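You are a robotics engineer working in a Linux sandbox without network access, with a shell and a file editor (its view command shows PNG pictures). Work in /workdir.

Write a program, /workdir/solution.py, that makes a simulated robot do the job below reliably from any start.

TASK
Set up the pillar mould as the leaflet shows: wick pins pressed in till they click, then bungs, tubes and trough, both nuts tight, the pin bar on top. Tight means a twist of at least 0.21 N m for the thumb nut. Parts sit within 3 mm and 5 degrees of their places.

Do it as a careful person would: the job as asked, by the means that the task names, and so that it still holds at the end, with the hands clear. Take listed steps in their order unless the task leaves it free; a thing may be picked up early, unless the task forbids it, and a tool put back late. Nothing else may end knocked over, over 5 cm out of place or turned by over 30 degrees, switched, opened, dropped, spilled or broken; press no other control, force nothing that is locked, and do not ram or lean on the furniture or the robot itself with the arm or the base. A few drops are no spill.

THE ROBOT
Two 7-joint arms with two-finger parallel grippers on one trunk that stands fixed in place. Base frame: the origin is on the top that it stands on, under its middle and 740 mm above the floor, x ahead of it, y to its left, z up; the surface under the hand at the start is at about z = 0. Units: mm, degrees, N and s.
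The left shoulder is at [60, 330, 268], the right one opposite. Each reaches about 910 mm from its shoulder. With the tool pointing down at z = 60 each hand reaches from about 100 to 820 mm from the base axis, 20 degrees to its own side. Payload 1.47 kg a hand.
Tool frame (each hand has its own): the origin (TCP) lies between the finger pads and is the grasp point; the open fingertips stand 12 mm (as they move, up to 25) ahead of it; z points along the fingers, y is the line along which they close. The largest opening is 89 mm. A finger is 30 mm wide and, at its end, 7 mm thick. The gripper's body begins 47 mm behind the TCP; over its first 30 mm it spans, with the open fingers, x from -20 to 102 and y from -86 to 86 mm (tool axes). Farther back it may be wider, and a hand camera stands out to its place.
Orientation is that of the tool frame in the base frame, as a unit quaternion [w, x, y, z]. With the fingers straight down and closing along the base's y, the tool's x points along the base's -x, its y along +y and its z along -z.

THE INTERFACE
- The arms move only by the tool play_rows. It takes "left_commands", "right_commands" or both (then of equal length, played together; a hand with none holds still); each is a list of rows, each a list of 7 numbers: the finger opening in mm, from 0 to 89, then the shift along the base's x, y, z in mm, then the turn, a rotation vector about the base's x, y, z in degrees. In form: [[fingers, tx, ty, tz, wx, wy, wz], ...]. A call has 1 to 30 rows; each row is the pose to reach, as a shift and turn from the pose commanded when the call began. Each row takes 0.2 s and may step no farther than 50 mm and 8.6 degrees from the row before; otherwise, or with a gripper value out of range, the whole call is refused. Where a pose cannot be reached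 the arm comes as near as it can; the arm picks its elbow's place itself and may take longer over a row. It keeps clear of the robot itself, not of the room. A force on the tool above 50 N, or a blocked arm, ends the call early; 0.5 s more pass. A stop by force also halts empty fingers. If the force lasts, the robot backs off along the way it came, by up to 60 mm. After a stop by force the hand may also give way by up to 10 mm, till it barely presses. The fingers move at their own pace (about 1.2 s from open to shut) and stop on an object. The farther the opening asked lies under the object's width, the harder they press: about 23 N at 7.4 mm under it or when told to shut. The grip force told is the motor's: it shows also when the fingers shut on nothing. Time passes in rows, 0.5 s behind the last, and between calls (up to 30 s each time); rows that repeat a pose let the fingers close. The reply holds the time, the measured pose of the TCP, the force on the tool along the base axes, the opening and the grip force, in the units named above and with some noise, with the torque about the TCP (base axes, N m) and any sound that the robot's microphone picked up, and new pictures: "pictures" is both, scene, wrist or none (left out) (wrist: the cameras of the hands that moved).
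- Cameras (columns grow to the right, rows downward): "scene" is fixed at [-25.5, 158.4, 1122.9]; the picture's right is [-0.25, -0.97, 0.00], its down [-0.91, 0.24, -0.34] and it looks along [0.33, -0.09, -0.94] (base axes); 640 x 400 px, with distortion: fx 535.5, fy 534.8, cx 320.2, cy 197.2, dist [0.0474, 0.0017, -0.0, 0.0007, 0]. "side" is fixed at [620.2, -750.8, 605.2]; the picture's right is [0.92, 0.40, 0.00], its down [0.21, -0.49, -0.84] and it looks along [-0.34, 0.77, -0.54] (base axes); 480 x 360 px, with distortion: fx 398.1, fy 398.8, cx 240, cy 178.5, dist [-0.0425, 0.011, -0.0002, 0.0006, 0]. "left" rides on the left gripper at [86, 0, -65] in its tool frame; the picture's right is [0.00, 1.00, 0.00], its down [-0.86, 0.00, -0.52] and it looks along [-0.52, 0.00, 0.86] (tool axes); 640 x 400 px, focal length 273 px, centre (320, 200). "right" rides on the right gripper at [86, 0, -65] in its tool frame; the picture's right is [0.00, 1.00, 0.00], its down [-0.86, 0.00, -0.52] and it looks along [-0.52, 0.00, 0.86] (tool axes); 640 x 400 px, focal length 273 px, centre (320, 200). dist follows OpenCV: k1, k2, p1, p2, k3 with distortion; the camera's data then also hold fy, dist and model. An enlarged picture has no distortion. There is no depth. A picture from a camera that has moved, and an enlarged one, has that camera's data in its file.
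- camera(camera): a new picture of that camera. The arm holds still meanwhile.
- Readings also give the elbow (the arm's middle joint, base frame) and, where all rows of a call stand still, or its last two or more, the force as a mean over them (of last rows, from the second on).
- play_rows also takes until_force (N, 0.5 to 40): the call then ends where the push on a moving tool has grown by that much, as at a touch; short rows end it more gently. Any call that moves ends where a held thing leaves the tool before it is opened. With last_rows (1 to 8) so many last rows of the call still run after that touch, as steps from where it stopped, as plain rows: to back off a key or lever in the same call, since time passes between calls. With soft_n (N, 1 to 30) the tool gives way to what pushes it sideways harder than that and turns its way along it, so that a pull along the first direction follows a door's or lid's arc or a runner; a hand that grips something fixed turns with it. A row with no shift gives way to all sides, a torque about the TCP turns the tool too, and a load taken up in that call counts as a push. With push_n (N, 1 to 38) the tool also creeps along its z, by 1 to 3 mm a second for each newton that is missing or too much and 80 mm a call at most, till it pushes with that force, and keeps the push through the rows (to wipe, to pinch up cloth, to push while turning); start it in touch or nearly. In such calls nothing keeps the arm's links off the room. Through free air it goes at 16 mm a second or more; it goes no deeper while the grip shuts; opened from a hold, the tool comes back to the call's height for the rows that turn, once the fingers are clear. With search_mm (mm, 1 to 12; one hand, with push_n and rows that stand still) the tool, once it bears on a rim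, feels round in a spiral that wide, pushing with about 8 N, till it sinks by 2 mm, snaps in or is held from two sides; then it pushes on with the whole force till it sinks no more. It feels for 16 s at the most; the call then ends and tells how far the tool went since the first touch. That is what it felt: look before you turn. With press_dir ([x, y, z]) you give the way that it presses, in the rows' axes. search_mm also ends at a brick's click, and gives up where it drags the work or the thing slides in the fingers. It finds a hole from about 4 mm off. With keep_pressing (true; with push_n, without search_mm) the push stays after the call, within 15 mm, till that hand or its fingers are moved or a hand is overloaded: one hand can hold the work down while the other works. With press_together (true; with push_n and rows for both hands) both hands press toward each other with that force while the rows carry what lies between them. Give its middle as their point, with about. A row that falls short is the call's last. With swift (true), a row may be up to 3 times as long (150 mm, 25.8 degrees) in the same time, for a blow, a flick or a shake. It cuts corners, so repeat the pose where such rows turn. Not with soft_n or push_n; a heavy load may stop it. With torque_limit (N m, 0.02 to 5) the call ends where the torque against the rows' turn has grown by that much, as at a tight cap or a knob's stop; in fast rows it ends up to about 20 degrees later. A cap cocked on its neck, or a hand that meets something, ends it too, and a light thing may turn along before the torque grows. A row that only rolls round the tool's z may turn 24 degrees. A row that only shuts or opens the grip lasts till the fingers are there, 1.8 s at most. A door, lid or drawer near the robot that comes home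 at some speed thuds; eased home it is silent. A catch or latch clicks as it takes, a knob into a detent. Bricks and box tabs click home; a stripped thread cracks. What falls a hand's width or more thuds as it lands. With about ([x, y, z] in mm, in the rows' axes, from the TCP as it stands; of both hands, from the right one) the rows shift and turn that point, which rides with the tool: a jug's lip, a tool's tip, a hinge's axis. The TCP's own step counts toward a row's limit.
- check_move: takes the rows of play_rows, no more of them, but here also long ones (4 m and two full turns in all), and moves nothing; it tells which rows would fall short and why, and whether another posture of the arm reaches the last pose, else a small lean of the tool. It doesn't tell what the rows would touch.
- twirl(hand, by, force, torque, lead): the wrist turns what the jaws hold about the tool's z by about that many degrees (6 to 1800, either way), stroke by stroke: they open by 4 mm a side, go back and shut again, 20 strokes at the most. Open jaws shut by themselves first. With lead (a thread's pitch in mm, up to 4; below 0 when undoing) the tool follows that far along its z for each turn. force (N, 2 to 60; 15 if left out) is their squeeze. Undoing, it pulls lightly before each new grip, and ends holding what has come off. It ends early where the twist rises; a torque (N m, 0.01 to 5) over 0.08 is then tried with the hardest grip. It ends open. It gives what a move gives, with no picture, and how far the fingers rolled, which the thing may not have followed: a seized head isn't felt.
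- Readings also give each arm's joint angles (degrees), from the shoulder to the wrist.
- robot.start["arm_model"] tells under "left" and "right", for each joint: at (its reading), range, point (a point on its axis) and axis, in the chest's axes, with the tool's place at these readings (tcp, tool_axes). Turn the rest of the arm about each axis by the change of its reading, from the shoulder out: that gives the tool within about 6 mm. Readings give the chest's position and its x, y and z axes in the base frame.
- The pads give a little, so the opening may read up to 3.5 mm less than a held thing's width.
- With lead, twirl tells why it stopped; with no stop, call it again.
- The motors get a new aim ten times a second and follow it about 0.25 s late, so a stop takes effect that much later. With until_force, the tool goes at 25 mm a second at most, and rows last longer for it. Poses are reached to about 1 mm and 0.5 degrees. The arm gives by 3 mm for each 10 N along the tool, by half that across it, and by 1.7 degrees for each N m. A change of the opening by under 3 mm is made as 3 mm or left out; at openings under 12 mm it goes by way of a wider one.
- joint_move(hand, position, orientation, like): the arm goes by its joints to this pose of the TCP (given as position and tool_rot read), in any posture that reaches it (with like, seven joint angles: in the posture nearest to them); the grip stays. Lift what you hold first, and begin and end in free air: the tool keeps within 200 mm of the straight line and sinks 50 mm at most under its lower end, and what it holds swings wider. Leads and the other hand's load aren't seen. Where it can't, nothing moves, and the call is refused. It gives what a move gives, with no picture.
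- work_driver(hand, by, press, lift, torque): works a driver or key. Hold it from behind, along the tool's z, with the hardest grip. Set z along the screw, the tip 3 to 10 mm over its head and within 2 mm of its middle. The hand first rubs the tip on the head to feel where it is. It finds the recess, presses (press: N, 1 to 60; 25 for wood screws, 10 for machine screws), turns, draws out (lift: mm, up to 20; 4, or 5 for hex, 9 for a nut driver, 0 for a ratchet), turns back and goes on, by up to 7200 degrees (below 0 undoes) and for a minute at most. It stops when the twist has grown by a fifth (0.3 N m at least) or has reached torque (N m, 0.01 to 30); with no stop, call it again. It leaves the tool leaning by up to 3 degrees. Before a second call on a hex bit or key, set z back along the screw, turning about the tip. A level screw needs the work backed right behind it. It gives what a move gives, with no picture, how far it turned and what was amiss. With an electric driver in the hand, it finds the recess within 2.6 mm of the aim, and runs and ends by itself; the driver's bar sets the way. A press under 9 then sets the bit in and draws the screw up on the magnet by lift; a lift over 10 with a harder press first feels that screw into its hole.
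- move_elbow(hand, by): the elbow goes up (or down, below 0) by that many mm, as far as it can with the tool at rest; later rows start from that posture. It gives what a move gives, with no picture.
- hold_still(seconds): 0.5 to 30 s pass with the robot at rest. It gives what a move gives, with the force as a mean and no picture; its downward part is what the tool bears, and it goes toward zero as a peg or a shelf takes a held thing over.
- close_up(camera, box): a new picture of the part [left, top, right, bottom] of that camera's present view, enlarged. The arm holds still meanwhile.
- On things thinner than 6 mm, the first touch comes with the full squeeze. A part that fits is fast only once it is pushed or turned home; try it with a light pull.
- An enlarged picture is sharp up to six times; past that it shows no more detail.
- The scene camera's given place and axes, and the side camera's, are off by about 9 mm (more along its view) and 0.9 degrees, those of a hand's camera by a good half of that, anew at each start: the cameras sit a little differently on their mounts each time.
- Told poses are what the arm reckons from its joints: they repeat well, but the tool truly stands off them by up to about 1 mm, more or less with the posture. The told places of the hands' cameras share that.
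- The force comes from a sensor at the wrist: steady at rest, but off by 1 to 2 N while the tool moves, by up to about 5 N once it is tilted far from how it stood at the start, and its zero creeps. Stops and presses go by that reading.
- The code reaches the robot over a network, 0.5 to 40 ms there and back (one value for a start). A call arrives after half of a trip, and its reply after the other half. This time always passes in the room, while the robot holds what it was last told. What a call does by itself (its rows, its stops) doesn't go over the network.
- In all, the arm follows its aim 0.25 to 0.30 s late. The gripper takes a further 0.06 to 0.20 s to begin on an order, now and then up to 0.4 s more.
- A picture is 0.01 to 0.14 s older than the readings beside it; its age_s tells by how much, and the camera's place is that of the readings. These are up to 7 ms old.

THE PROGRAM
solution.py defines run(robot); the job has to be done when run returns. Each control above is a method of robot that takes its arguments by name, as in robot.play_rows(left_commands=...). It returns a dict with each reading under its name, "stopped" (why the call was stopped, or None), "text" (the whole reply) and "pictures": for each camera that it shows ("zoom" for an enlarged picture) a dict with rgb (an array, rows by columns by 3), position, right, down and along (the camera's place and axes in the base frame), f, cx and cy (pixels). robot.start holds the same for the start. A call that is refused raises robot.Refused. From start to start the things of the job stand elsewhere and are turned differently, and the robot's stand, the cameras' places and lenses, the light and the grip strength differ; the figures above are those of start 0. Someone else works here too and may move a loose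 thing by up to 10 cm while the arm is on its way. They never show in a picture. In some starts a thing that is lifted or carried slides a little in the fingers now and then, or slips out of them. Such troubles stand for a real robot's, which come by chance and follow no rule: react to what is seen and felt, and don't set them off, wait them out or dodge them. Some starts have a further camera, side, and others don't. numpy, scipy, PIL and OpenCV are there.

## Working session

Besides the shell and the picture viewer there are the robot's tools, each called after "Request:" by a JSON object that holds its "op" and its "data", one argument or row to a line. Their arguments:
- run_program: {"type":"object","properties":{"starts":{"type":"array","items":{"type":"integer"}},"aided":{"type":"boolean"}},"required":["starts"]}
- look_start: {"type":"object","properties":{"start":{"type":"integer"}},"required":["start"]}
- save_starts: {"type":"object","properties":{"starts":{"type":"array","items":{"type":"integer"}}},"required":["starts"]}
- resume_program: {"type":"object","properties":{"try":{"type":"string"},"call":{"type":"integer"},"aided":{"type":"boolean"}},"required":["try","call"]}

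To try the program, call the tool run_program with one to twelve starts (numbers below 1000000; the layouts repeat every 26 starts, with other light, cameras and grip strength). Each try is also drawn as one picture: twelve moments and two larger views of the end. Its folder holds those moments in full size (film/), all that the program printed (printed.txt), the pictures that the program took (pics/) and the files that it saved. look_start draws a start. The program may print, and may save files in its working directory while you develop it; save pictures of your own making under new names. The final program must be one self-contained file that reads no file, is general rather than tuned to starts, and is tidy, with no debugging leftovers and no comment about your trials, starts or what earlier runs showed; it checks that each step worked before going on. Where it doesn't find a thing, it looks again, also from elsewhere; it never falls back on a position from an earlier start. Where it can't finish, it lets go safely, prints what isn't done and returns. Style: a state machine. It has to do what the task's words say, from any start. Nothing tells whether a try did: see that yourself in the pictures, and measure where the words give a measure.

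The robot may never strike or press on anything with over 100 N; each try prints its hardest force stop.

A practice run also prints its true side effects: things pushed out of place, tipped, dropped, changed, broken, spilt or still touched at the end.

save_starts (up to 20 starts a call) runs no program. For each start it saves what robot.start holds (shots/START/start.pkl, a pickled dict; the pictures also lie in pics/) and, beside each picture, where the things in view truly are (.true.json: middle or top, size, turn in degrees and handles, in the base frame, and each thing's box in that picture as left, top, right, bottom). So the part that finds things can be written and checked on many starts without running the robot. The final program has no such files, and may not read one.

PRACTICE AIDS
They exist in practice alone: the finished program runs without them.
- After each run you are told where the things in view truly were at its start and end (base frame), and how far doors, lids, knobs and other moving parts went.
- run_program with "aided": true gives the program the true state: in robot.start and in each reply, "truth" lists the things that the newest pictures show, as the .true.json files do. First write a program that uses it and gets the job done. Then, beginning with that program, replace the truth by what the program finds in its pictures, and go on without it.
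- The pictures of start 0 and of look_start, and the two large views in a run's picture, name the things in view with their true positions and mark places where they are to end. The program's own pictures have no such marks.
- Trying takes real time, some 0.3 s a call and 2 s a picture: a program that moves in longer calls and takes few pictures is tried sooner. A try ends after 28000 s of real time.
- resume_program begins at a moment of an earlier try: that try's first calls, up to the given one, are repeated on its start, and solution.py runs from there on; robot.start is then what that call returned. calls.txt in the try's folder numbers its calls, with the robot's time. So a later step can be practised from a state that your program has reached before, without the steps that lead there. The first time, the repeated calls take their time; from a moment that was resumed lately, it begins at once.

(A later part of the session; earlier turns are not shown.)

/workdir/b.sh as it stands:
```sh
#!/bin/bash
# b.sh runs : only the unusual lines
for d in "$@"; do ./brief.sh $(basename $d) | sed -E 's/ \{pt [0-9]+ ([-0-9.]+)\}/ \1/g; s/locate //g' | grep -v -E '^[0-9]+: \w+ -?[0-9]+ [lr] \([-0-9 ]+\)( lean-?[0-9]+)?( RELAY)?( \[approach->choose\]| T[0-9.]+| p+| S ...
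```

Request:
{"op": "run_program", "data": {
  "starts": [81,85,86,88,90,92,94,95,97,100,101,102]
}}

```text
start 81: the program ran to its end; ended at 1206 s after 626 calls; force stops 0; side effects: none; picture: runs/051_start81/film.png
truly, at the start (base frame, mm): mould base middle [330.0, 200.0, 63.0], turned -90.0 degrees; bung middle [352.0, 648.0, 10.0], turned 41.0 degrees; mould tube middle [420.0, 141.0, 45.0], turned -95.0 degrees; bung middle [137.0, 521.0, 10.0], turned -58.0 degrees; mould tube middle [463.0, 21.0, 45.0], turned -94.0 degrees; bung middle [317.0, 564.0, 10.0], turned 102.0 degrees; mould tube middle [118.0, -31.0, 45.0], turned -158.0 degrees; bung middle [434.0, 370.0, 10.0], turned 106.0 degrees; mould tube middle [442.0, -114.0, 45.0], turned 156.0 degrees; bung middle [135.0, 425.0, 10.0], turned 118.0 degrees; mould tube middle [406.0, -260.0, 45.0], turned 42.0 degrees; pouring trough middle [220.0, 198.0, 8.0], turned -85.0 degrees; pin bar middle [472.0, 196.0, 8.0], turned 92.0 degrees; wick pin middle [257.0, 615.0, 74.0], turned 90.0 degrees; wick pin middle [257.0, 575.0, 74.0], turned 90.0 degrees; wick pin middle [260.0, 533.0, 74.0], turned 90.0 degrees
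truly, at the end (base frame, mm): mould base middle [330.0, 200.0, 63.0], turned -90.0 degrees; bung middle [352.0, 648.0, 10.0], turned 41.0 degrees; mould tube middle [420.0, 141.0, 45.0], turned -95.0 degrees; bung middle [137.0, 521.0, 10.0], turned -58.0 degrees; mould tube middle [463.0, 21.0, 45.0], turned -94.0 degrees; bung middle [317.0, 564.0, 10.0], turned 102.0 degrees; mould tube middle [118.0, -31.0, 45.0], turned -158.0 degrees; bung middle [434.0, 370.0, 10.0], turned 106.0 degrees; mould tube middle [442.0, -114.0, 45.0], turned 156.0 degrees; bung middle [135.0, 425.0, 10.0], turned 118.0 degrees; mould tube middle [406.0, -260.0, 45.0], turned 42.0 degrees; pouring trough middle [218.0, 197.0, 8.0], turned -86.0 degrees; pin bar middle [472.0, 196.0, 8.0], turned 92.0 degrees; wick pin middle [330.0, 250.0, 80.0], turned -27.0 degrees; wick pin middle [330.0, 150.0, 80.0], turned -27.0 degrees; wick pin middle [280.0, 145.0, 2.0], turned 178.0 degrees
The pin slipped out of the fingers.
Stopped: finding a pin within reach for +0 did not work
Not done: pin at +0, bung at -100, bung at -50, bung at +0, bung at +50, bung at +100, tube at -100, tube at -50, tube at +0, tube at +50, tube at +100, trough at +0, nut at -160, nut at +160, bar at +0

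start 85: the program ran to its end; ended at 1713 s after 857 calls; force stops 0; side effects: none; picture: runs/051_start85/film.png
truly, at the start (base frame, mm): mould base middle [336.0, -109.0, 63.0], turned -89.0 degrees; bung middle [402.0, 115.0, 10.0], turned 67.0 degrees; mould tube middle [317.0, -405.0, 45.0], turned -56.0 degrees; bung middle [455.0, 211.0, 10.0], turned -143.0 degrees; mould tube middle [233.0, -320.0, 45.0], turned -52.0 degrees; bung middle [279.0, 328.0, 10.0], turned -8.0 degrees; mould tube middle [425.0, -304.0, 45.0], turned -82.0 degrees; bung middle [382.0, 300.0, 10.0], turned -82.0 degrees; mould tube middle [442.0, -253.0, 45.0], turned -7.0 degrees; bung middle [128.0, 173.0, 10.0], turned 20.0 degrees; mould tube middle [529.0, -365.0, 45.0], turned 154.0 degrees; pouring trough middle [135.0, -67.0, 8.0], turned 95.0 degrees; pin bar middle [435.0, -62.0, 8.0], turned 94.0 degrees; wick pin middle [270.0, 268.0, 74.0], turned 86.0 degrees; wick pin middle [268.0, 228.0, 74.0], turned 86.0 degrees; wick pin middle [268.0, 186.0, 74.0], turned 86.0 degrees
truly, at the end (base frame, mm): mould base middle [336.0, -109.0, 63.0], turned -89.0 degrees; bung middle [337.0, -209.0, 22.0], turned 52.0 degrees; mould tube middle [336.0, -108.0, 61.0], turned 18.0 degrees; bung middle [337.0, -159.0, 22.0], turned 163.0 degrees; mould tube middle [337.0, -209.0, 61.0], turned 159.0 degrees; bung middle [336.0, -59.0, 22.0], turned -134.0 degrees; mould tube middle [336.0, -59.0, 61.0], turned -21.0 degrees; bung middle [336.0, -108.0, 22.0], turned -148.0 degrees; mould tube middle [334.0, -8.0, 61.0], turned -6.0 degrees; bung middle [335.0, -8.0, 22.0], turned 69.0 degrees; mould tube middle [337.0, -159.0, 61.0], turned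 -71.0 degrees; pouring trough middle [336.0, -108.0, 114.0], turned 91.0 degrees; pin bar middle [336.0, -108.0, 130.0], turned 91.0 degrees; wick pin middle [335.0, -59.0, 80.0], turned 123.0 degrees; wick pin middle [336.0, -159.0, 80.0], turned -121.0 degrees; wick pin middle [335.0, -9.0, 80.0], turned 93.0 degrees
The pin slipped out of the fingers.
The bar slipped out of the fingers.
The mould is set up.

start 86: the program ran to its end; ended at 1968 s after 994 calls; force stops 1, the hardest at 50 N; side effects: none; picture: runs/051_start86/film.png
truly, at the start (base frame, mm): mould base middle [298.0, 37.0, 63.0], turned -94.0 degrees; bung middle [262.0, 430.0, 10.0], turned -162.0 degrees; mould tube middle [304.0, -382.0, 45.0], turned 155.0 degrees; bung middle [377.0, 424.0, 10.0], turned -110.0 degrees; mould tube middle [215.0, -294.0, 45.0], turned -91.0 degrees; bung middle [279.0, 327.0, 10.0], turned -45.0 degrees; mould tube middle [283.0, -209.0, 45.0], turned 116.0 degrees; bung middle [344.0, 303.0, 10.0], turned 103.0 degrees; mould tube middle [522.0, -251.0, 45.0], turned 83.0 degrees; bung middle [73.0, 240.0, 10.0], turned -36.0 degrees; mould tube middle [440.0, -250.0, 45.0], turned -13.0 degrees; pouring trough middle [179.0, -63.0, 8.0], turned 89.0 degrees; pin bar middle [388.0, 121.0, 8.0], turned -89.0 degrees; wick pin middle [191.0, 419.0, 74.0], turned 88.0 degrees; wick pin middle [190.0, 379.0, 74.0], turned 88.0 degrees; wick pin middle [191.0, 337.0, 74.0], turned 88.0 degrees
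truly, at the end (base frame, mm): mould base middle [298.0, 37.0, 63.0], turned -94.0 degrees; bung middle [294.0, -12.0, 22.0], turned 94.0 degrees; mould tube middle [294.0, -12.0, 61.0], turned -139.0 degrees; bung middle [298.0, 38.0, 22.0], turned 160.0 degrees; mould tube middle [290.0, -62.0, 61.0], turned 163.0 degrees; bung middle [301.0, 88.0, 22.0], turned -32.0 degrees; mould tube middle [304.0, 138.0, 61.0], turned 141.0 degrees; bung middle [290.0, -62.0, 22.0], turned 52.0 degrees; mould tube middle [297.0, 38.0, 61.0], turned 125.0 degrees; bung middle [305.0, 137.0, 22.0], turned 52.0 degrees; mould tube middle [301.0, 88.0, 61.0], turned 28.0 degrees; pouring trough middle [298.0, 37.0, 114.0], turned 86.0 degrees; pin bar middle [299.0, 38.0, 130.0], turned -95.0 degrees; wick pin middle [305.0, 137.0, 81.0], turned -24.0 degrees; wick pin middle [294.0, -13.0, 80.0], turned 90.0 degrees; wick pin middle [298.0, 37.0, 80.0], turned 27.0 degrees
The bung slipped out of the fingers.
The tube slipped out of the fingers.
The tube slipped out of the fingers.
The mould is set up.

start 88: the program ran to its end; ended at 2611 s after 1399 calls; force stops 0; side effects: none; picture: runs/051_start88/film.png
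truly, at the start (base frame, mm): mould base middle [348.0, 58.0, 63.0], turned -82.0 degrees; bung middle [155.0, 373.0, 10.0], turned -117.0 degrees; mould tube middle [461.0, 189.0, 45.0], turned -79.0 degrees; bung middle [401.0, 482.0, 10.0], turned -27.0 degrees; mould tube middle [374.0, -362.0, 45.0], turned -24.0 degrees; bung middle [92.0, 179.0, 10.0], turned -121.0 degrees; mould tube middle [211.0, -266.0, 45.0], turned -153.0 degrees; bung middle [480.0, 492.0, 10.0], turned -150.0 degrees; mould tube middle [250.0, -181.0, 45.0], turned -159.0 degrees; bung middle [396.0, 406.0, 10.0], turned -159.0 degrees; mould tube middle [376.0, -181.0, 45.0], turned -130.0 degrees; pouring trough middle [228.0, 80.0, 8.0], turned -89.0 degrees; pin bar middle [464.0, -166.0, 8.0], turned 95.0 degrees; wick pin middle [262.0, 545.0, 74.0], turned 79.0 degrees; wick pin middle [255.0, 505.0, 74.0], turned 79.0 degrees; wick pin middle [250.0, 464.0, 74.0], turned 79.0 degrees
truly, at the end (base frame, mm): mould base middle [348.0, 58.0, 63.0], turned -82.0 degrees; bung middle [155.0, 373.0, 10.0], turned -117.0 degrees; mould tube middle [461.0, 189.0, 45.0], turned -79.0 degrees; bung middle [401.0, 482.0, 10.0], turned -27.0 degrees; mould tube middle [374.0, -362.0, 45.0], turned -24.0 degrees; bung middle [92.0, 179.0, 10.0], turned -121.0 degrees; mould tube middle [211.0, -266.0, 45.0], turned -153.0 degrees; bung middle [480.0, 492.0, 10.0], turned -150.0 degrees; mould tube middle [250.0, -181.0, 45.0], turned -159.0 degrees; bung middle [396.0, 406.0, 10.0], turned -159.0 degrees; mould tube middle [376.0, -181.0, 45.0], turned -130.0 degrees; pouring trough middle [226.0, 66.0, 8.0], turned -88.0 degrees; pin bar middle [464.0, -166.0, 8.0], turned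 95.0 degrees; wick pin middle [273.0, 220.0, 2.0], turned -20.0 degrees; wick pin middle [355.0, 8.0, 80.0], turned -17.0 degrees; wick pin middle [334.0, 157.0, 80.0], turned -16.0 degrees
The pin slipped out of the fingers.
The pin slipped out of the fingers.
The pin slipped out of the fingers.
The pin slipped out of the fingers.
Stopped: fitting the pin at +50 did not work
Not done: pin at +0, pin at +50, bung at -100, bung at -50, bung at +0, bung at +50, bung at +100, tube at -100, tube at -50, tube at +0, tube at +50, tube at +100, trough at +0, nut at -160, nut at +160, bar at +0

start 90: the program ran to its end; ended at 3032 s after 1524 calls; force stops 0; side effects: none; picture: runs/051_start90/film.png
truly, at the start (base frame, mm): mould base middle [323.0, -8.0, 63.0], turned -90.0 degrees; bung middle [71.0, 71.0, 10.0], turned -147.0 degrees; mould tube middle [332.0, -387.0, 45.0], turned -96.0 degrees; bung middle [400.0, 372.0, 10.0], turned 79.0 degrees; mould tube middle [275.0, -249.0, 45.0], turned -102.0 degrees; bung middle [421.0, 108.0, 10.0], turned 67.0 degrees; mould tube middle [517.0, -355.0, 45.0], turned -44.0 degrees; bung middle [428.0, 201.0, 10.0], turned 176.0 degrees; mould tube middle [164.0, -251.0, 45.0], turned 16.0 degrees; bung middle [448.0, 436.0, 10.0], turned -65.0 degrees; mould tube middle [110.0, -71.0, 45.0], turned -83.0 degrees; pouring trough middle [224.0, 20.0, 8.0], turned -88.0 degrees; pin bar middle [423.0, -98.0, 8.0], turned 83.0 degrees; wick pin middle [225.0, 411.0, 74.0], turned 107.0 degrees; wick pin middle [237.0, 372.0, 74.0], turned 107.0 degrees; wick pin middle [252.0, 333.0, 74.0], turned 107.0 degrees
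truly, at the end (base frame, mm): mould base middle [323.0, -8.0, 63.0], turned -90.0 degrees; bung middle [324.0, 92.0, 22.0], turned 6.0 degrees; mould tube middle [324.0, -7.0, 61.0], turned -22.0 degrees; bung middle [324.0, -7.0, 22.0], turned 17.0 degrees; mould tube middle [324.0, 42.0, 61.0], turned -58.0 degrees; bung middle [323.0, -107.0, 22.0], turned 40.0 degrees; mould tube middle [323.0, -59.0, 61.0], turned 15.0 degrees; bung middle [323.0, -58.0, 22.0], turned 106.0 degrees; mould tube middle [323.0, -108.0, 61.0], turned 46.0 degrees; bung middle [324.0, 42.0, 22.0], turned -135.0 degrees; mould tube middle [324.0, 91.0, 61.0], turned -98.0 degrees; pouring trough middle [323.0, -7.0, 114.0], turned -91.0 degrees; pin bar middle [428.0, -63.0, 8.0], turned 82.0 degrees; wick pin middle [325.0, 39.0, 81.0], turned -125.0 degrees; wick pin middle [320.0, -61.0, 81.0], turned -11.0 degrees; wick pin middle [328.0, 88.0, 81.0], turned -94.0 degrees
The pin slipped out of the fingers.
The pin slipped out of the fingers.
The bar slipped out of the fingers.
Stopped: harness time cap
Not done: bar at +0

start 92: the program ran to its end; ended at 2869 s after 1393 calls; force stops 0; side effects: none; picture: runs/051_start92/film.png
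truly, at the start (base frame, mm): mould base middle [327.0, 69.0, 63.0], turned -89.0 degrees; bung middle [444.0, 469.0, 10.0], turned 162.0 degrees; mould tube middle [263.0, -171.0, 45.0], turned 179.0 degrees; bung middle [527.0, 374.0, 10.0], turned -61.0 degrees; mould tube middle [133.0, 40.0, 45.0], turned 161.0 degrees; bung middle [464.0, 289.0, 10.0], turned 106.0 degrees; mould tube middle [434.0, -186.0, 45.0], turned -18.0 degrees; bung middle [192.0, 377.0, 10.0], turned -92.0 degrees; mould tube middle [421.0, -353.0, 45.0], turned -160.0 degrees; bung middle [160.0, 288.0, 10.0], turned 16.0 degrees; mould tube middle [442.0, -98.0, 45.0], turned 76.0 degrees; pouring trough middle [235.0, 100.0, 8.0], turned -90.0 degrees; pin bar middle [436.0, 78.0, 8.0], turned 82.0 degrees; wick pin middle [355.0, 539.0, 74.0], turned 80.0 degrees; wick pin middle [347.0, 499.0, 74.0], turned 80.0 degrees; wick pin middle [342.0, 458.0, 74.0], turned 80.0 degrees
truly, at the end (base frame, mm): mould base middle [327.0, 70.0, 63.0], turned -89.0 degrees; bung middle [327.0, 70.0, 22.0], turned -29.0 degrees; mould tube middle [328.0, 70.0, 61.0], turned -164.0 degrees; bung middle [328.0, 19.0, 22.0], turned -121.0 degrees; mould tube middle [323.0, 169.0, 61.0], turned 177.0 degrees; bung middle [330.0, -31.0, 22.0], turned 16.0 degrees; mould tube middle [328.0, 18.0, 61.0], turned 29.0 degrees; bung middle [324.0, 169.0, 22.0], turned -100.0 degrees; mould tube middle [330.0, -31.0, 61.0], turned -99.0 degrees; bung middle [326.0, 119.0, 22.0], turned 167.0 degrees; mould tube middle [326.0, 119.0, 61.0], turned 107.0 degrees; pouring trough middle [327.0, 70.0, 114.0], turned -89.0 degrees; pin bar middle [326.0, 70.0, 130.0], turned 91.0 degrees; wick pin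 middle [327.0, 70.0, 80.0], turned -23.0 degrees; wick pin middle [325.0, 119.0, 81.0], turned -23.0 degrees; wick pin middle [328.0, 20.0, 80.0], turned -23.0 degrees
The bung slipped out of the fingers.
The bung slipped out of the fingers.
The bung slipped out of the fingers.
The bung slipped out of the fingers.
The bar slipped out of the fingers.
The mould is set up.

start 94: the program ran to its end; ended at 2573 s after 1586 calls; force stops 0; side effects: none; picture: runs/051_start94/film.png
truly, at the start (base frame, mm): mould base middle [284.0, 156.0, 63.0], turned -90.0 degrees; bung middle [93.0, 666.0, 10.0], turned -108.0 degrees; mould tube middle [73.0, -224.0, 45.0], turned -128.0 degrees; bung middle [97.0, 533.0, 10.0], turned -61.0 degrees; mould tube middle [382.0, -23.0, 45.0], turned 143.0 degrees; bung middle [142.0, 433.0, 10.0], turned 40.0 degrees; mould tube middle [241.0, -220.0, 45.0], turned -69.0 degrees; bung middle [293.0, 590.0, 10.0], turned -83.0 degrees; mould tube middle [405.0, -90.0, 45.0], turned 4.0 degrees; bung middle [75.0, 234.0, 10.0], turned -87.0 degrees; mould tube middle [213.0, -154.0, 45.0], turned 96.0 degrees; pouring trough middle [185.0, 138.0, 8.0], turned -89.0 degrees; pin bar middle [379.0, 179.0, 8.0], turned 79.0 degrees; wick pin middle [226.0, 571.0, 74.0], turned 85.0 degrees; wick pin middle [222.0, 531.0, 74.0], turned 85.0 degrees; wick pin middle [222.0, 489.0, 74.0], turned 85.0 degrees
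truly, at the end (base frame, mm): mould base middle [284.0, 156.0, 63.0], turned -90.0 degrees; bung middle [285.0, 57.0, 22.0], turned 110.0 degrees; mould tube middle [285.0, 57.0, 61.0], turned 68.0 degrees; bung middle [285.0, 256.0, 22.0], turned -142.0 degrees; mould tube middle [285.0, 256.0, 61.0], turned 128.0 degrees; bung middle [285.0, 207.0, 22.0], turned 168.0 degrees; mould tube middle [284.0, 107.0, 61.0], turned -39.0 degrees; bung middle [285.0, 107.0, 22.0], turned -139.0 degrees; mould tube middle [285.0, 207.0, 61.0], turned -13.0 degrees; bung middle [284.0, 157.0, 22.0], turned -24.0 degrees; mould tube middle [284.0, 157.0, 61.0], turned 96.0 degrees; pouring trough middle [175.0, 140.0, 8.0], turned -93.0 degrees; pin bar middle [379.0, 179.0, 8.0], turned 79.0 degrees; wick pin middle [284.0, 207.0, 80.0], turned -27.0 degrees; wick pin middle [284.0, 106.0, 80.0], turned -27.0 degrees; wick pin middle [284.0, 256.0, 80.0], turned -25.0 degrees
Stopped: fitting the trough at +0 did not work
Not done: trough at +0, nut at -160, nut at +160, bar at +0

start 95: the program ran to its end; ended at 1648 s after 826 calls; force stops 0; side effects: none; picture: runs/051_start95/film.png
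truly, at the start (base frame, mm): mould base middle [344.0, 191.0, 63.0], turned -95.0 degrees; bung middle [124.0, 227.0, 10.0], turned 143.0 degrees; mould tube middle [379.0, -271.0, 45.0], turned 90.0 degrees; bung middle [155.0, 393.0, 10.0], turned -169.0 degrees; mould tube middle [92.0, 51.0, 45.0], turned -25.0 degrees; bung middle [169.0, 618.0, 10.0], turned 112.0 degrees; mould tube middle [502.0, -119.0, 45.0], turned 117.0 degrees; bung middle [478.0, 532.0, 10.0], turned -138.0 degrees; mould tube middle [392.0, -148.0, 45.0], turned -24.0 degrees; bung middle [80.0, 497.0, 10.0], turned -111.0 degrees; mould tube middle [255.0, -187.0, 45.0], turned 152.0 degrees; pouring trough middle [222.0, 119.0, 8.0], turned -84.0 degrees; pin bar middle [443.0, 230.0, 8.0], turned -92.0 degrees; wick pin middle [221.0, 515.0, 74.0], turned 92.0 degrees; wick pin middle [223.0, 475.0, 74.0], turned 92.0 degrees; wick pin middle [227.0, 433.0, 74.0], turned 92.0 degrees
truly, at the end (base frame, mm): mould base middle [344.0, 191.0, 63.0], turned -95.0 degrees; bung middle [344.0, 191.0, 22.0], turned 156.0 degrees; mould tube middle [340.0, 141.0, 61.0], turned 130.0 degrees; bung middle [348.0, 241.0, 22.0], turned -62.0 degrees; mould tube middle [335.0, 92.0, 61.0], turned 13.0 degrees; bung middle [340.0, 141.0, 22.0], turned -19.0 degrees; mould tube middle [352.0, 291.0, 61.0], turned 99.0 degrees; bung middle [335.0, 92.0, 22.0], turned 134.0 degrees; mould tube middle [348.0, 242.0, 61.0], turned -29.0 degrees; bung middle [352.0, 291.0, 22.0], turned -105.0 degrees; mould tube middle [344.0, 191.0, 61.0], turned 177.0 degrees; pouring trough middle [343.0, 190.0, 114.0], turned -95.0 degrees; pin bar middle [344.0, 191.0, 130.0], turned -95.0 degrees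; wick pin middle [340.0, 141.0, 80.0], turned -29.0 degrees; wick pin middle [352.0, 290.0, 80.0], turned -29.0 degrees; wick pin middle [336.0, 91.0, 80.0], turned -29.0 degrees
The mould is set up.

start 97: the program ran to its end; ended at 1259 s after 674 calls; force stops 0; side effects: none; picture: runs/051_start97/film.png
truly, at the start (base frame, mm): mould base middle [330.0, -87.0, 63.0], turned -87.0 degrees; bung middle [100.0, -30.0, 10.0], turned 26.0 degrees; mould tube middle [291.0, -430.0, 45.0], turned 32.0 degrees; bung middle [147.0, 77.0, 10.0], turned 141.0 degrees; mould tube middle [446.0, -376.0, 45.0], turned 43.0 degrees; bung middle [406.0, 359.0, 10.0], turned -160.0 degrees; mould tube middle [136.0, -253.0, 45.0], turned -118.0 degrees; bung middle [498.0, 260.0, 10.0], turned 12.0 degrees; mould tube middle [417.0, -517.0, 45.0], turned 69.0 degrees; bung middle [132.0, 169.0, 10.0], turned -154.0 degrees; mould tube middle [98.0, -413.0, 45.0], turned 86.0 degrees; pouring trough middle [226.0, -77.0, 8.0], turned -91.0 degrees; pin bar middle [456.0, -147.0, 8.0], turned -89.0 degrees; wick pin middle [324.0, 357.0, 74.0], turned 70.0 degrees; wick pin middle [310.0, 319.0, 74.0], turned 70.0 degrees; wick pin middle [298.0, 279.0, 74.0], turned 70.0 degrees
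truly, at the end (base frame, mm): mould base middle [330.0, -87.0, 63.0], turned -87.0 degrees; bung middle [327.0, -37.0, 22.0], turned 58.0 degrees; mould tube middle [327.0, -37.0, 61.0], turned 125.0 degrees; bung middle [335.0, -186.0, 22.0], turned 157.0 degrees; mould tube middle [324.0, 13.0, 61.0], turned 106.0 degrees; bung middle [330.0, -87.0, 22.0], turned 138.0 degrees; mould tube middle [333.0, -136.0, 61.0], turned -100.0 degrees; bung middle [333.0, -136.0, 22.0], turned -28.0 degrees; mould tube middle [330.0, -87.0, 61.0], turned 165.0 degrees; bung middle [325.0, 13.0, 22.0], turned -151.0 degrees; mould tube middle [335.0, -186.0, 61.0], turned -152.0 degrees; pouring trough middle [330.0, -86.0, 114.0], turned -87.0 degrees; pin bar middle [456.0, -147.0, 8.0], turned -89.0 degrees; wick pin middle [328.0, -37.0, 80.0], turned 13.0 degrees; wick pin middle [333.0, -136.0, 80.0], turned -25.0 degrees; wick pin middle [325.0, 13.0, 80.0], turned -25.0 degrees
The pin slipped out of the fingers.
Stopped: the nut does not tighten
Not done: nut at +160, bar at +0

start 100: the program ran to its end; ended at 1478 s after 692 calls; force stops 0; side effects: none; picture: runs/051_start100/film.png
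truly, at the start (base frame, mm): mould base middle [340.0, -79.0, 63.0], turned -91.0 degrees; bung middle [240.0, 415.0, 10.0], turned 128.0 degrees; mould tube middle [406.0, -520.0, 45.0], turned 151.0 degrees; bung middle [423.0, 348.0, 10.0], turned -52.0 degrees; mould tube middle [439.0, -225.0, 45.0], turned -169.0 degrees; bung middle [339.0, 377.0, 10.0], turned 168.0 degrees; mould tube middle [406.0, -418.0, 45.0], turned -47.0 degrees; bung middle [397.0, 181.0, 10.0], turned 81.0 degrees; mould tube middle [162.0, -270.0, 45.0], turned 26.0 degrees; bung middle [120.0, 210.0, 10.0], turned 81.0 degrees; mould tube middle [235.0, -596.0, 45.0], turned -75.0 degrees; pouring trough middle [152.0, -58.0, 8.0], turned 72.0 degrees; pin bar middle [455.0, -50.0, 8.0], turned -86.0 degrees; wick pin middle [268.0, 330.0, 74.0], turned 90.0 degrees; wick pin middle [268.0, 290.0, 74.0], turned 90.0 degrees; wick pin middle [271.0, 248.0, 74.0], turned 90.0 degrees
truly, at the end (base frame, mm): mould base middle [340.0, -79.0, 63.0], turned -91.0 degrees; bung middle [342.0, 22.0, 22.0], turned -15.0 degrees; mould tube middle [340.0, -78.0, 61.0], turned -120.0 degrees; bung middle [340.0, -129.0, 22.0], turned -87.0 degrees; mould tube middle [342.0, 22.0, 61.0], turned -125.0 degrees; bung middle [341.0, -78.0, 22.0], turned 85.0 degrees; mould tube middle [341.0, -28.0, 61.0], turned 27.0 degrees; bung middle [340.0, -178.0, 22.0], turned 44.0 degrees; mould tube middle [340.0, -178.0, 61.0], turned -169.0 degrees; bung middle [341.0, -28.0, 22.0], turned 69.0 degrees; mould tube middle [340.0, -129.0, 61.0], turned 44.0 degrees; pouring trough middle [340.0, -78.0, 114.0], turned 90.0 degrees; pin bar middle [340.0, -78.0, 130.0], turned -90.0 degrees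; wick pin middle [340.0, -79.0, 80.0], turned 121.0 degrees; wick pin middle [341.0, -29.0, 80.0], turned 27.0 degrees; wick pin middle [340.0, -129.0, 80.0], turned -92.0 degrees
The bar slipped out of the fingers.
The mould is set up.

start 101: the program ran to its end; ended at 1547 s after 757 calls; force stops 0; side effects: none; picture: runs/051_start101/film.png
truly, at the start (base frame, mm): mould base middle [296.0, 34.0, 63.0], turned -100.0 degrees; bung middle [339.0, 258.0, 10.0], turned 32.0 degrees; mould tube middle [190.0, -319.0, 45.0], turned 177.0 degrees; bung middle [107.0, 254.0, 10.0], turned -65.0 degrees; mould tube middle [276.0, -370.0, 45.0], turned 121.0 degrees; bung middle [471.0, 423.0, 10.0], turned -47.0 degrees; mould tube middle [240.0, -260.0, 45.0], turned 178.0 degrees; bung middle [171.0, 270.0, 10.0], turned 159.0 degrees; mould tube middle [338.0, -408.0, 45.0], turned -16.0 degrees; bung middle [348.0, 525.0, 10.0], turned -61.0 degrees; mould tube middle [492.0, -271.0, 45.0], turned 125.0 degrees; pouring trough middle [119.0, -79.0, 8.0], turned 96.0 degrees; pin bar middle [420.0, 101.0, 8.0], turned -98.0 degrees; wick pin middle [258.0, 415.0, 74.0], turned 90.0 degrees; wick pin middle [258.0, 375.0, 74.0], turned 90.0 degrees; wick pin middle [260.0, 333.0, 74.0], turned 90.0 degrees
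truly, at the end (base frame, mm): mould base middle [296.0, 34.0, 63.0], turned -100.0 degrees; bung middle [296.0, 33.0, 22.0], turned 37.0 degrees; mould tube middle [278.0, -65.0, 61.0], turned -133.0 degrees; bung middle [313.0, 132.0, 22.0], turned 38.0 degrees; mould tube middle [304.0, 82.0, 61.0], turned -173.0 degrees; bung middle [279.0, -65.0, 22.0], turned -134.0 degrees; mould tube middle [287.0, -16.0, 61.0], turned -101.0 degrees; bung middle [305.0, 83.0, 22.0], turned 73.0 degrees; mould tube middle [296.0, 33.0, 61.0], turned 49.0 degrees; bung middle [288.0, -16.0, 22.0], turned -161.0 degrees; mould tube middle [312.0, 132.0, 61.0], turned 175.0 degrees; pouring trough middle [295.0, 33.0, 114.0], turned 80.0 degrees; pin bar middle [295.0, 33.0, 130.0], turned -100.0 degrees; wick pin middle [296.0, 34.0, 80.0], turned -1.0 degrees; wick pin middle [304.0, 83.0, 80.0], turned -37.0 degrees; wick pin middle [288.0, -15.0, 80.0], turned -38.0 degrees
The mould is set up.

start 102: the program ran to its end; ended at 2147 s after 1091 calls; force stops 0; side effects: none; picture: runs/051_start102/film.png
truly, at the start (base frame, mm): mould base middle [339.0, 162.0, 63.0], turned -86.0 degrees; bung middle [364.0, 617.0, 10.0], turned 47.0 degrees; mould tube middle [295.0, -309.0, 45.0], turned 126.0 degrees; bung middle [161.0, 272.0, 10.0], turned 44.0 degrees; mould tube middle [79.0, -69.0, 45.0], turned 1.0 degrees; bung middle [353.0, 391.0, 10.0], turned -173.0 degrees; mould tube middle [243.0, -36.0, 45.0], turned -145.0 degrees; bung middle [289.0, 563.0, 10.0], turned 72.0 degrees; mould tube middle [374.0, -86.0, 45.0], turned -64.0 degrees; bung middle [447.0, 455.0, 10.0], turned 103.0 degrees; mould tube middle [452.0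, -193.0, 45.0], turned 133.0 degrees; pouring trough middle [235.0, 200.0, 8.0], turned -90.0 degrees; pin bar middle [454.0, 211.0, 8.0], turned -95.0 degrees; wick pin middle [197.0, 618.0, 74.0], turned 64.0 degrees; wick pin middle [180.0, 582.0, 74.0], turned 64.0 degrees; wick pin middle [164.0, 544.0, 74.0], turned 64.0 degrees
truly, at the end (base frame, mm): mould base middle [339.0, 163.0, 63.0], turned -86.0 degrees; bung middle [339.0, 163.0, 22.0], turned -2.0 degrees; mould tube middle [342.0, 113.0, 61.0], turned -169.0 degrees; bung middle [332.0, 262.0, 22.0], turned 23.0 degrees; mould tube middle [347.0, 63.0, 61.0], turned -55.0 degrees; bung middle [347.0, 63.0, 22.0], turned -161.0 degrees; mould tube middle [333.0, 262.0, 61.0], turned -127.0 degrees; bung middle [336.0, 212.0, 22.0], turned -178.0 degrees; mould tube middle [336.0, 212.0, 61.0], turned -60.0 degrees; bung middle [342.0, 113.0, 22.0], turned 53.0 degrees; mould tube middle [338.0, 163.0, 61.0], turned -177.0 degrees; pouring trough middle [340.0, 162.0, 114.0], turned 94.0 degrees; pin bar middle [339.0, 162.0, 130.0], turned -86.0 degrees; wick pin middle [335.0, 212.0, 80.0], turned -21.0 degrees; wick pin middle [343.0, 113.0, 80.0], turned -88.0 degrees; wick pin middle [331.0, 262.0, 80.0], turned -21.0 degrees
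The bung slipped out of the fingers.
The bung slipped out of the fingers.
The bar slipped out of the fingers.
The mould is set up.
```

```bash
cd /workdir; W=300 ./b.sh runs/051_start{81,88,90,94,97} | sed -E 's/( -?[01]\.[0-9]){6}/ PT(&)/g; s/PT\( /(/g'
```

```text
== 051_start81
63: pin -100 l (258 452) T122.6 T123.3 T114.0 {out 102.0} T115.3 ppp SNAP@99
102: pin 100 l (259 494) T122.8 T124.2 T114.0 {out 102.0} T115.3 pppp SNAP@137
140: pin -50 l (259 533) {inject} THUD@154 {pin [168, 171, 174] 269,150,2/90 230,162,61/89 197,138,14/91} (0.0 0.8 0.0 0.6 1.0 0.5)
186: pin -50 r (269 218) lean-20 {pin [213, 216, 219] 271,147,2/90 229,165,62/90 197,138,15/90} (0.0 1.0 0.0 0.6 1.0 0.7)
231: pin -50 r (273 214) lean-20 {pin [258, 261, 264] 271,147,2/90 229,155,61/89 226,181,61/89} (-0.6 1.0 0.0 0.7 1.0 0.4)
276: pin -50 l (274 214) lean20 {pin [300, 303, 306] 271,147,2/90 228,165,62/90 195,138,14/90} (0.0 0.9 0.0 0.9 1.0 0.2)
318: pin -50 r (274 214) lean20 {pin [345, 348, 351] 271,146,2/90 229,155,62/89 227,174,62/90} (-1.0 1.0 0.0 0.6 0.0 0.7)
363: pin -50 l (275 214) lean20 {pin [387, 390, 393] 272,146,2/90 230,164,64/90 231,131,62/89} (-1.0 1.0 0.0 0.9 0.0 0.5)
405: pin -50 l (277 213) lean20 {pin [427, 430, 433] 277,143,2/90 229,163,62/91} (0.0 0.8 0.0 0.7 0.0 0.5)
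445: pin -50 l (280 210) lean-38 {pin [467, 470, 473] 278,143,2/90 229,165,62/90 277,115,1/90} (0.0 0.8 0.0 0.0 0.0 1.0)
485: pin -50 l (259 573) T122.3 T124.1 T114.1 {out 102.1} T115.2 ppp SNAP@516
519: pin 50 l (259 613) T122.4 T123.5 T113.6 {out 101.6} T114.9 ppp SNAP@550 END real 1616
== 051_start88
62: pin -100 l (242 427) T122.5 T123.8 T114.0 {out 102.0} T115.2 ppp SNAP@97
100: pin 100 l (249 465) T122.8 T122.8 T113.7 {out 101.7} T123.4 T122.4 T121.5 T121.8 T121.9 T123.5 T113.4 {out 101.4} T123.4 T114.8 ppp SNAP@159
162: pin -50 l (256 504) T122.8 T123.6 T114.0 {out 102.0} T123.0 T122.4 T116.9 ppp SNAP@201
204: pin 50 l (263 544) {inject} THUD@218 {pin [234, 237, 240] 280,249,2/90} (0.0 0.6 0.0 0.3 -0.8 0.7)
252: pin 50 l (300 314) lean20 {pin [276, 279, 282] 287,249,1/90 202,132,13/86} (0.0 0.0 0.0 -0.9 -1.0 -0.2)
294: pin 50 l (319 308) {pin [316, 319, 323] 192,133,14/89} (0.0 0.0 -1.0 0.0 0.0 0.0)
337: pin 50 l (187 201) lean-20 {pin [365, 369, 372] NONE} {pin [376, 380, 383] 199,21,14/91} (0.0 0.0 0.0 0.0 0.0 0.0)
397: pin 50 r (194 88) {pin [426, 430, 433] 200,20,13/90} (0.0 0.0 0.0 0.0 0.0 0.0)
447: pin 50 r (194 87) {pin [476, 480, 483] 201,20,14/91} (0.0 0.0 0.0 0.0 0.0 0.0)
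497: pin 50 l (195 87) {pin [523, 527, 530] 203,20,14/91} (0.0 0.0 0.0 0.0 0.0 0.0)
544: pin 50 l (198 87) RELAY {pin [570, 574, 577] 202,19,13/91} (0.0 0.0 0.0 0.0 0.0 -0.9)
591: pin 50 r (196 86) {pin [619, 623, 626] 205,19,13/90} (0.0 0.0 0.0 0.0 0.0 0.0)
640: pin 50 r (212 -48) lean8 RELAY LEFT@651 {pin [669, 673, 676] 200,18,14/91} (0.0 0.0 0.0 0.0 0.0 -1.0)
690: pin 50 l (206 -50) {pin [715, 719, 722] 201,17,15/90} (0.0 0.0 0.0 0.0 0.0 0.0)
736: pin 50 r (207 -50) {pin [763, 766, 770] 195,130,15/90} (0.0 0.0 -0.9 0.0 0.0 0.0)
786: pin 50 l (188 197) lean20 {pin [815, 818, 822] 200,121,14/90 207,61,9/91} (0.0 0.0 0.0 0.0 -1.0 0.0)
836: pin 50 r (195 189) {pin [864, 867, 871] 208,122,15/90 215,59,9/92} (0.0 0.0 0.0 0.0 0.0 0.0)
885: pin 50 r (213 54) RELAY {pin [916, 919, 922] 217,11,14/91} (0.0 0.0 0.0 0.0 0.0 0.0)
934: pin 50 r (221 -57) RELAY LEFT@945 {pin [962, 965, 968] 213,10,14/90} (0.0 0.0 0.0 0.0 0.0 0.0)
980: pin 50 r (218 -57) RELAY {pin [1006, 1009, 1013] 204,122,14/90 238,18,65/90} (0.0 0.0 0.0 0.0 0.0 0.0)
1027: pin 50 l (208 54) RELAY {pin [1055, 1058, 1062] 236,29,65/93 204,122,15/90} (0.0 0.0 0.0 0.0 0.0 0.0)
1075: pin 50 r (241 -38) {pin [1101, 1105, 1108] 210,10,14/91} (0.0 0.0 0.0 0.0 0.0 0.0)
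1122: pin 50 r (215 -57) lean8 RELAY LEFT@1133 {pin [1151, 1155, 1158] 204,9,14/91} {pin [1172, 1175, 1178] 518,-22,43/87 535,-49,53/95 516,-50,24/94} (0.0 0.0 0.0 0.0 0.0 0.0)
1190: pin 50 r (520 -89) lean-20 T91.4 {pin [1213, 1216, 1219] NONE} {pin [1233, 1236, 1239] 516,-49,26/95 521,-29,28/88 516,-76,30/87} {pin [1253, 1256, 1259] 278,236,2/90} (0.0 0.8 0.0 0.7 -0.9 0.2)
1271: pin 50 l (298 300) lean-20 {pin [1295, 1298, 1301] 280,238,1/90} (0.0 0.0 0.0 -0.6 -1.0 -1.0)
1313: pin 50 l (310 298) {pin [1337, 1340, 1343] 272,219,1/90} (0.0 0.0 0.0 -0.7 -0.9 0.6)
1355: pin 50 l (295 282) lean38 {pin [1379, 1382, 1385] 272,220,2/90} (0.0 0.0 0.0 -1.0 -1.0 0.3) END real 3045
== 051_start90
62: pin -100 l (276 256) {inject} THUD@80 {pin [95, 98, 101] 381,-90,10/84} (0.0 1.0 0.0 0.0 0.0 0.0)
113: pin -100 r (357 -27) lean25 RELAY {pin [144, 147, 150] 426,-78,19/90} (0.7 -1.0 0.0 -1.0 1.0 -1.0)
215: pin 100 l (251 335) lean-15 T122.6 T123.8 T114.8 {out 102.8} T124.8 T123.3 T122.7 T123.3 T122.1 ppp SNAP@260
263: pin -50 l (240 372) lean-15 THUD@278 LEFT@278 {pin [293, 296, 299] 399,223,2/90} (0.0 0.1 0.0 -0.2 0.0 0.0)
311: pin -50 l (419 158) lean-8 RELAY T27.3 {pin [345, 348, 351] 215,117,17/90 197,73,14/89} (0.0 -1.0 0.0 -1.0 0.0 0.0)
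363: pin -50 r (282 119) RELAY {pin [397, 400, 403] 218,118,17/90 196,76,14/91} (0.0 -0.9 0.0 -1.0 0.0 0.0)
415: pin -50 r (286 121) RELAY {pin [447, 450, 453] 219,118,17/91 197,76,11/95} (0.0 -1.0 0.0 -0.5 0.0 0.0)
465: pin -50 r (287 121) RELAY {pin [498, 501, 504] 218,117,18/90 197,76,14/90} (0.0 -1.0 0.0 -1.0 0.0 0.0)
516: pin -50 r (285 120) RELAY {pin [548, 551, 554] 218,117,17/90 197,72,13/89} (0.0 -1.0 0.0 -1.0 0.0 0.0)
566: pin -50 r (285 121) RELAY {pin [599, 602, 605] 218,118,17/91 196,75,14/89} (0.0 -1.0 0.0 0.2 0.0 0.0)
617: pin -50 r (286 121) RELAY {pin [649, 652, 655] 218,118,17/90 197,75,14/89} (0.0 -1.0 0.0 -1.0 0.0 0.0)
667: pin -50 r (150 114) RELAY T40.2 {pin [704, 707, 710] 220,117,18/90 196,76,14/91} (0.0 0.1 0.0 1.0 0.0 0.0)
722: pin -50 l (288 120) lean-45 nomark@740 nomark@741 nomark@741 T137.2 ppp SNAP@747
827: bung 0 l (400 373) {slid} T37.8
880: bung 0 l (400 370) T115.7 {reseat 0.0 let_go}
893: bung 50 l (448 436) REFUSED@894 POP@920 SNAP@921
1063: tube -50 r (518 -356) nomark@1081 {slid} T96.7
1252: nut 160 r (304 -384) nomark@1271 no-base@1272 nomark@1272 T154.4 w157 w154 w150 w153!
1284: bar 0 r (423 -100) {inject} THUD@1300 no-bar@1305 no-bar@1314 {bar [1314, 1317, 1320] 429,-63,8/0}
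1327: bar 0 r (428 -64) T178.1 T178.1 T178.2 T172.0 POP@1359 SNAP@1361 T177.9 T177.8 T171.8 POP@1370 POP, POP@1371 SNAP, SNAP@1373 T172.2 POP@1375 T172.1 T178.0 T178.0 T172.0 POP, POP@1390 SNAP@1391 T172.0 T172.0 POP@1398 SNAP@1399 T176.9 T172.0 T178.1 T172.0 POP@1414 T178.1 T177.3 T177.4 T177.7 T17
1462: bar 0 r (428 -63) T152.2 {reseat 50.0 let_go}
1475: pin 50 l (324 42) T151.3 {reseat 100.0 let_go}
1485: pin 100 l (324 92) T152.3 {reseat -100.0 let_go}
1498: pin -100 r (322 -108) T151.8 {reseat -50.0 let_go}
1508: pin -50 r (323 -58) {reseat 0.0 press} ppppp SNAP@1519 END real 4108
== 051_start94
99: pin 100 l (221 490) T122.3 T122.7 T114.1 {out 102.1} T123.7 T122.2 T122.5 T122.4 T120.6 ppp SNAP@145
148: pin -50 l (224 530) T122.2 T122.7 T113.8 {out 101.8} T115.4 ppp SNAP@183
212: pin 0 l (213 410) lean-15 T121.9 T122.7 T114.4 {out 102.4} T122.8 T123.3 T115.7 ppp SNAP@254
257: bung -100 l (292 592) nomark@265 {bung [281, 284, 287] 274,509,10/0}
315: bung -100 l (93 664) T116.1 {reseat -100.0 let_go}
622: tube 0 r (213 -154) T136.1 {reseat 0.0 let_go}
665: tube -100 r (72 -224) lean-30 RELAY chk-short@671 nomark@679 REFUSED@683 T93.4
726: trough 0 l (183 137) T171.3 nomark@750 {slid} T26.1
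761: trough 0 l (183 140) T166.3 T166.3 nomark@787 {slid} T25.9
798: trough 0 l (182 140) T167.1 {slid} T25.9
829: trough 0 l (182 141) T171.1 T167.6 {slid} T25.7
866: trough 0 l (182 140) T166.8 nomark@888 {slid} T25.7
899: trough 0 l (181 140) T169.1 T165.8 T165.9 nomark@930 {slid} T26.2
941: trough 0 l (180 140) T166.8 nomark@962 {slid} T25.6
973: trough 0 l (180 140) T171.2 T169.5 T167.7 nomark@1001 {slid} T25.8
1012: trough 0 l (179 140) T167.3 T166.3 T166.6 T166.2 nomark@1045 {slid} T25.7
1056: trough 0 l (178 142) T166.8 nomark@1079 {slid} T26.1
1090: trough 0 l (178 141) T172.4 T168.1 T166.2 T166.0 {slid} T25.7
1134: trough 0 l (177 142) {slid} T26.3
1157: trough 0 l (176 142) T171.0 T167.9 T166.6 {slid} T25.7
1198: trough 0 l (176 142) T171.5 T167.8 nomark@1222 {slid} T26.4
1233: trough 0 l (175 142) lean-15 T165.3 {slid} T26.2
1269: trough 0 l (177 140) T170.9 {slid} T26.1
1303: trough 0 l (174 142) lean-15 T165.8 T165.8 T166.0 T166.2 T166.0 T166.4 T142.9 T166.1 {slid} T26.9
1377: trough 0 l (176 136) T165.9 {slid} T25.7
1412: trough 0 l (175 141) T170.6 T167.8 T166.4 nomark@1440 {slid} T26.1
1451: trough 0 l (174 142) lean-15 T166.0 T165.6 T165.9 T165.8 T165.7 {slid} T26.4
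1503: trough 0 l (177 140) T171.2 T170.1 nomark@1531 {slid} T25.9
1542: trough 0 l (174 141) T166.7 T166.3 T166.4 nomark@1572 {slid} T25.8 END real 3148
== 051_start97
142: pin 50 l (324 356) T122.4 T123.3 T114.4 {out 102.4} T115.4 ppp SNAP@173
176: pin 0 l (270 205) lean-15 LEFT@196
199: pin 0 l (270 207) lean-15 {reseat 0.0 press} ppp SNAP@211
463: tube -50 r (135 -254) lean30 RELAY nomark@476 T93.4
519: tube -100 r (98 -414) lean30 RELAY chk-short@525 chk-short@526 nomark@534 T93.8
633: nut 160 r (222 -539) nomark@654 no-base@655 nomark@655 T162.9 w159 THUD@660 w159 w159 w159 w159 w159 w159 w159 w159 w159 w159 w159 END real 1657
```

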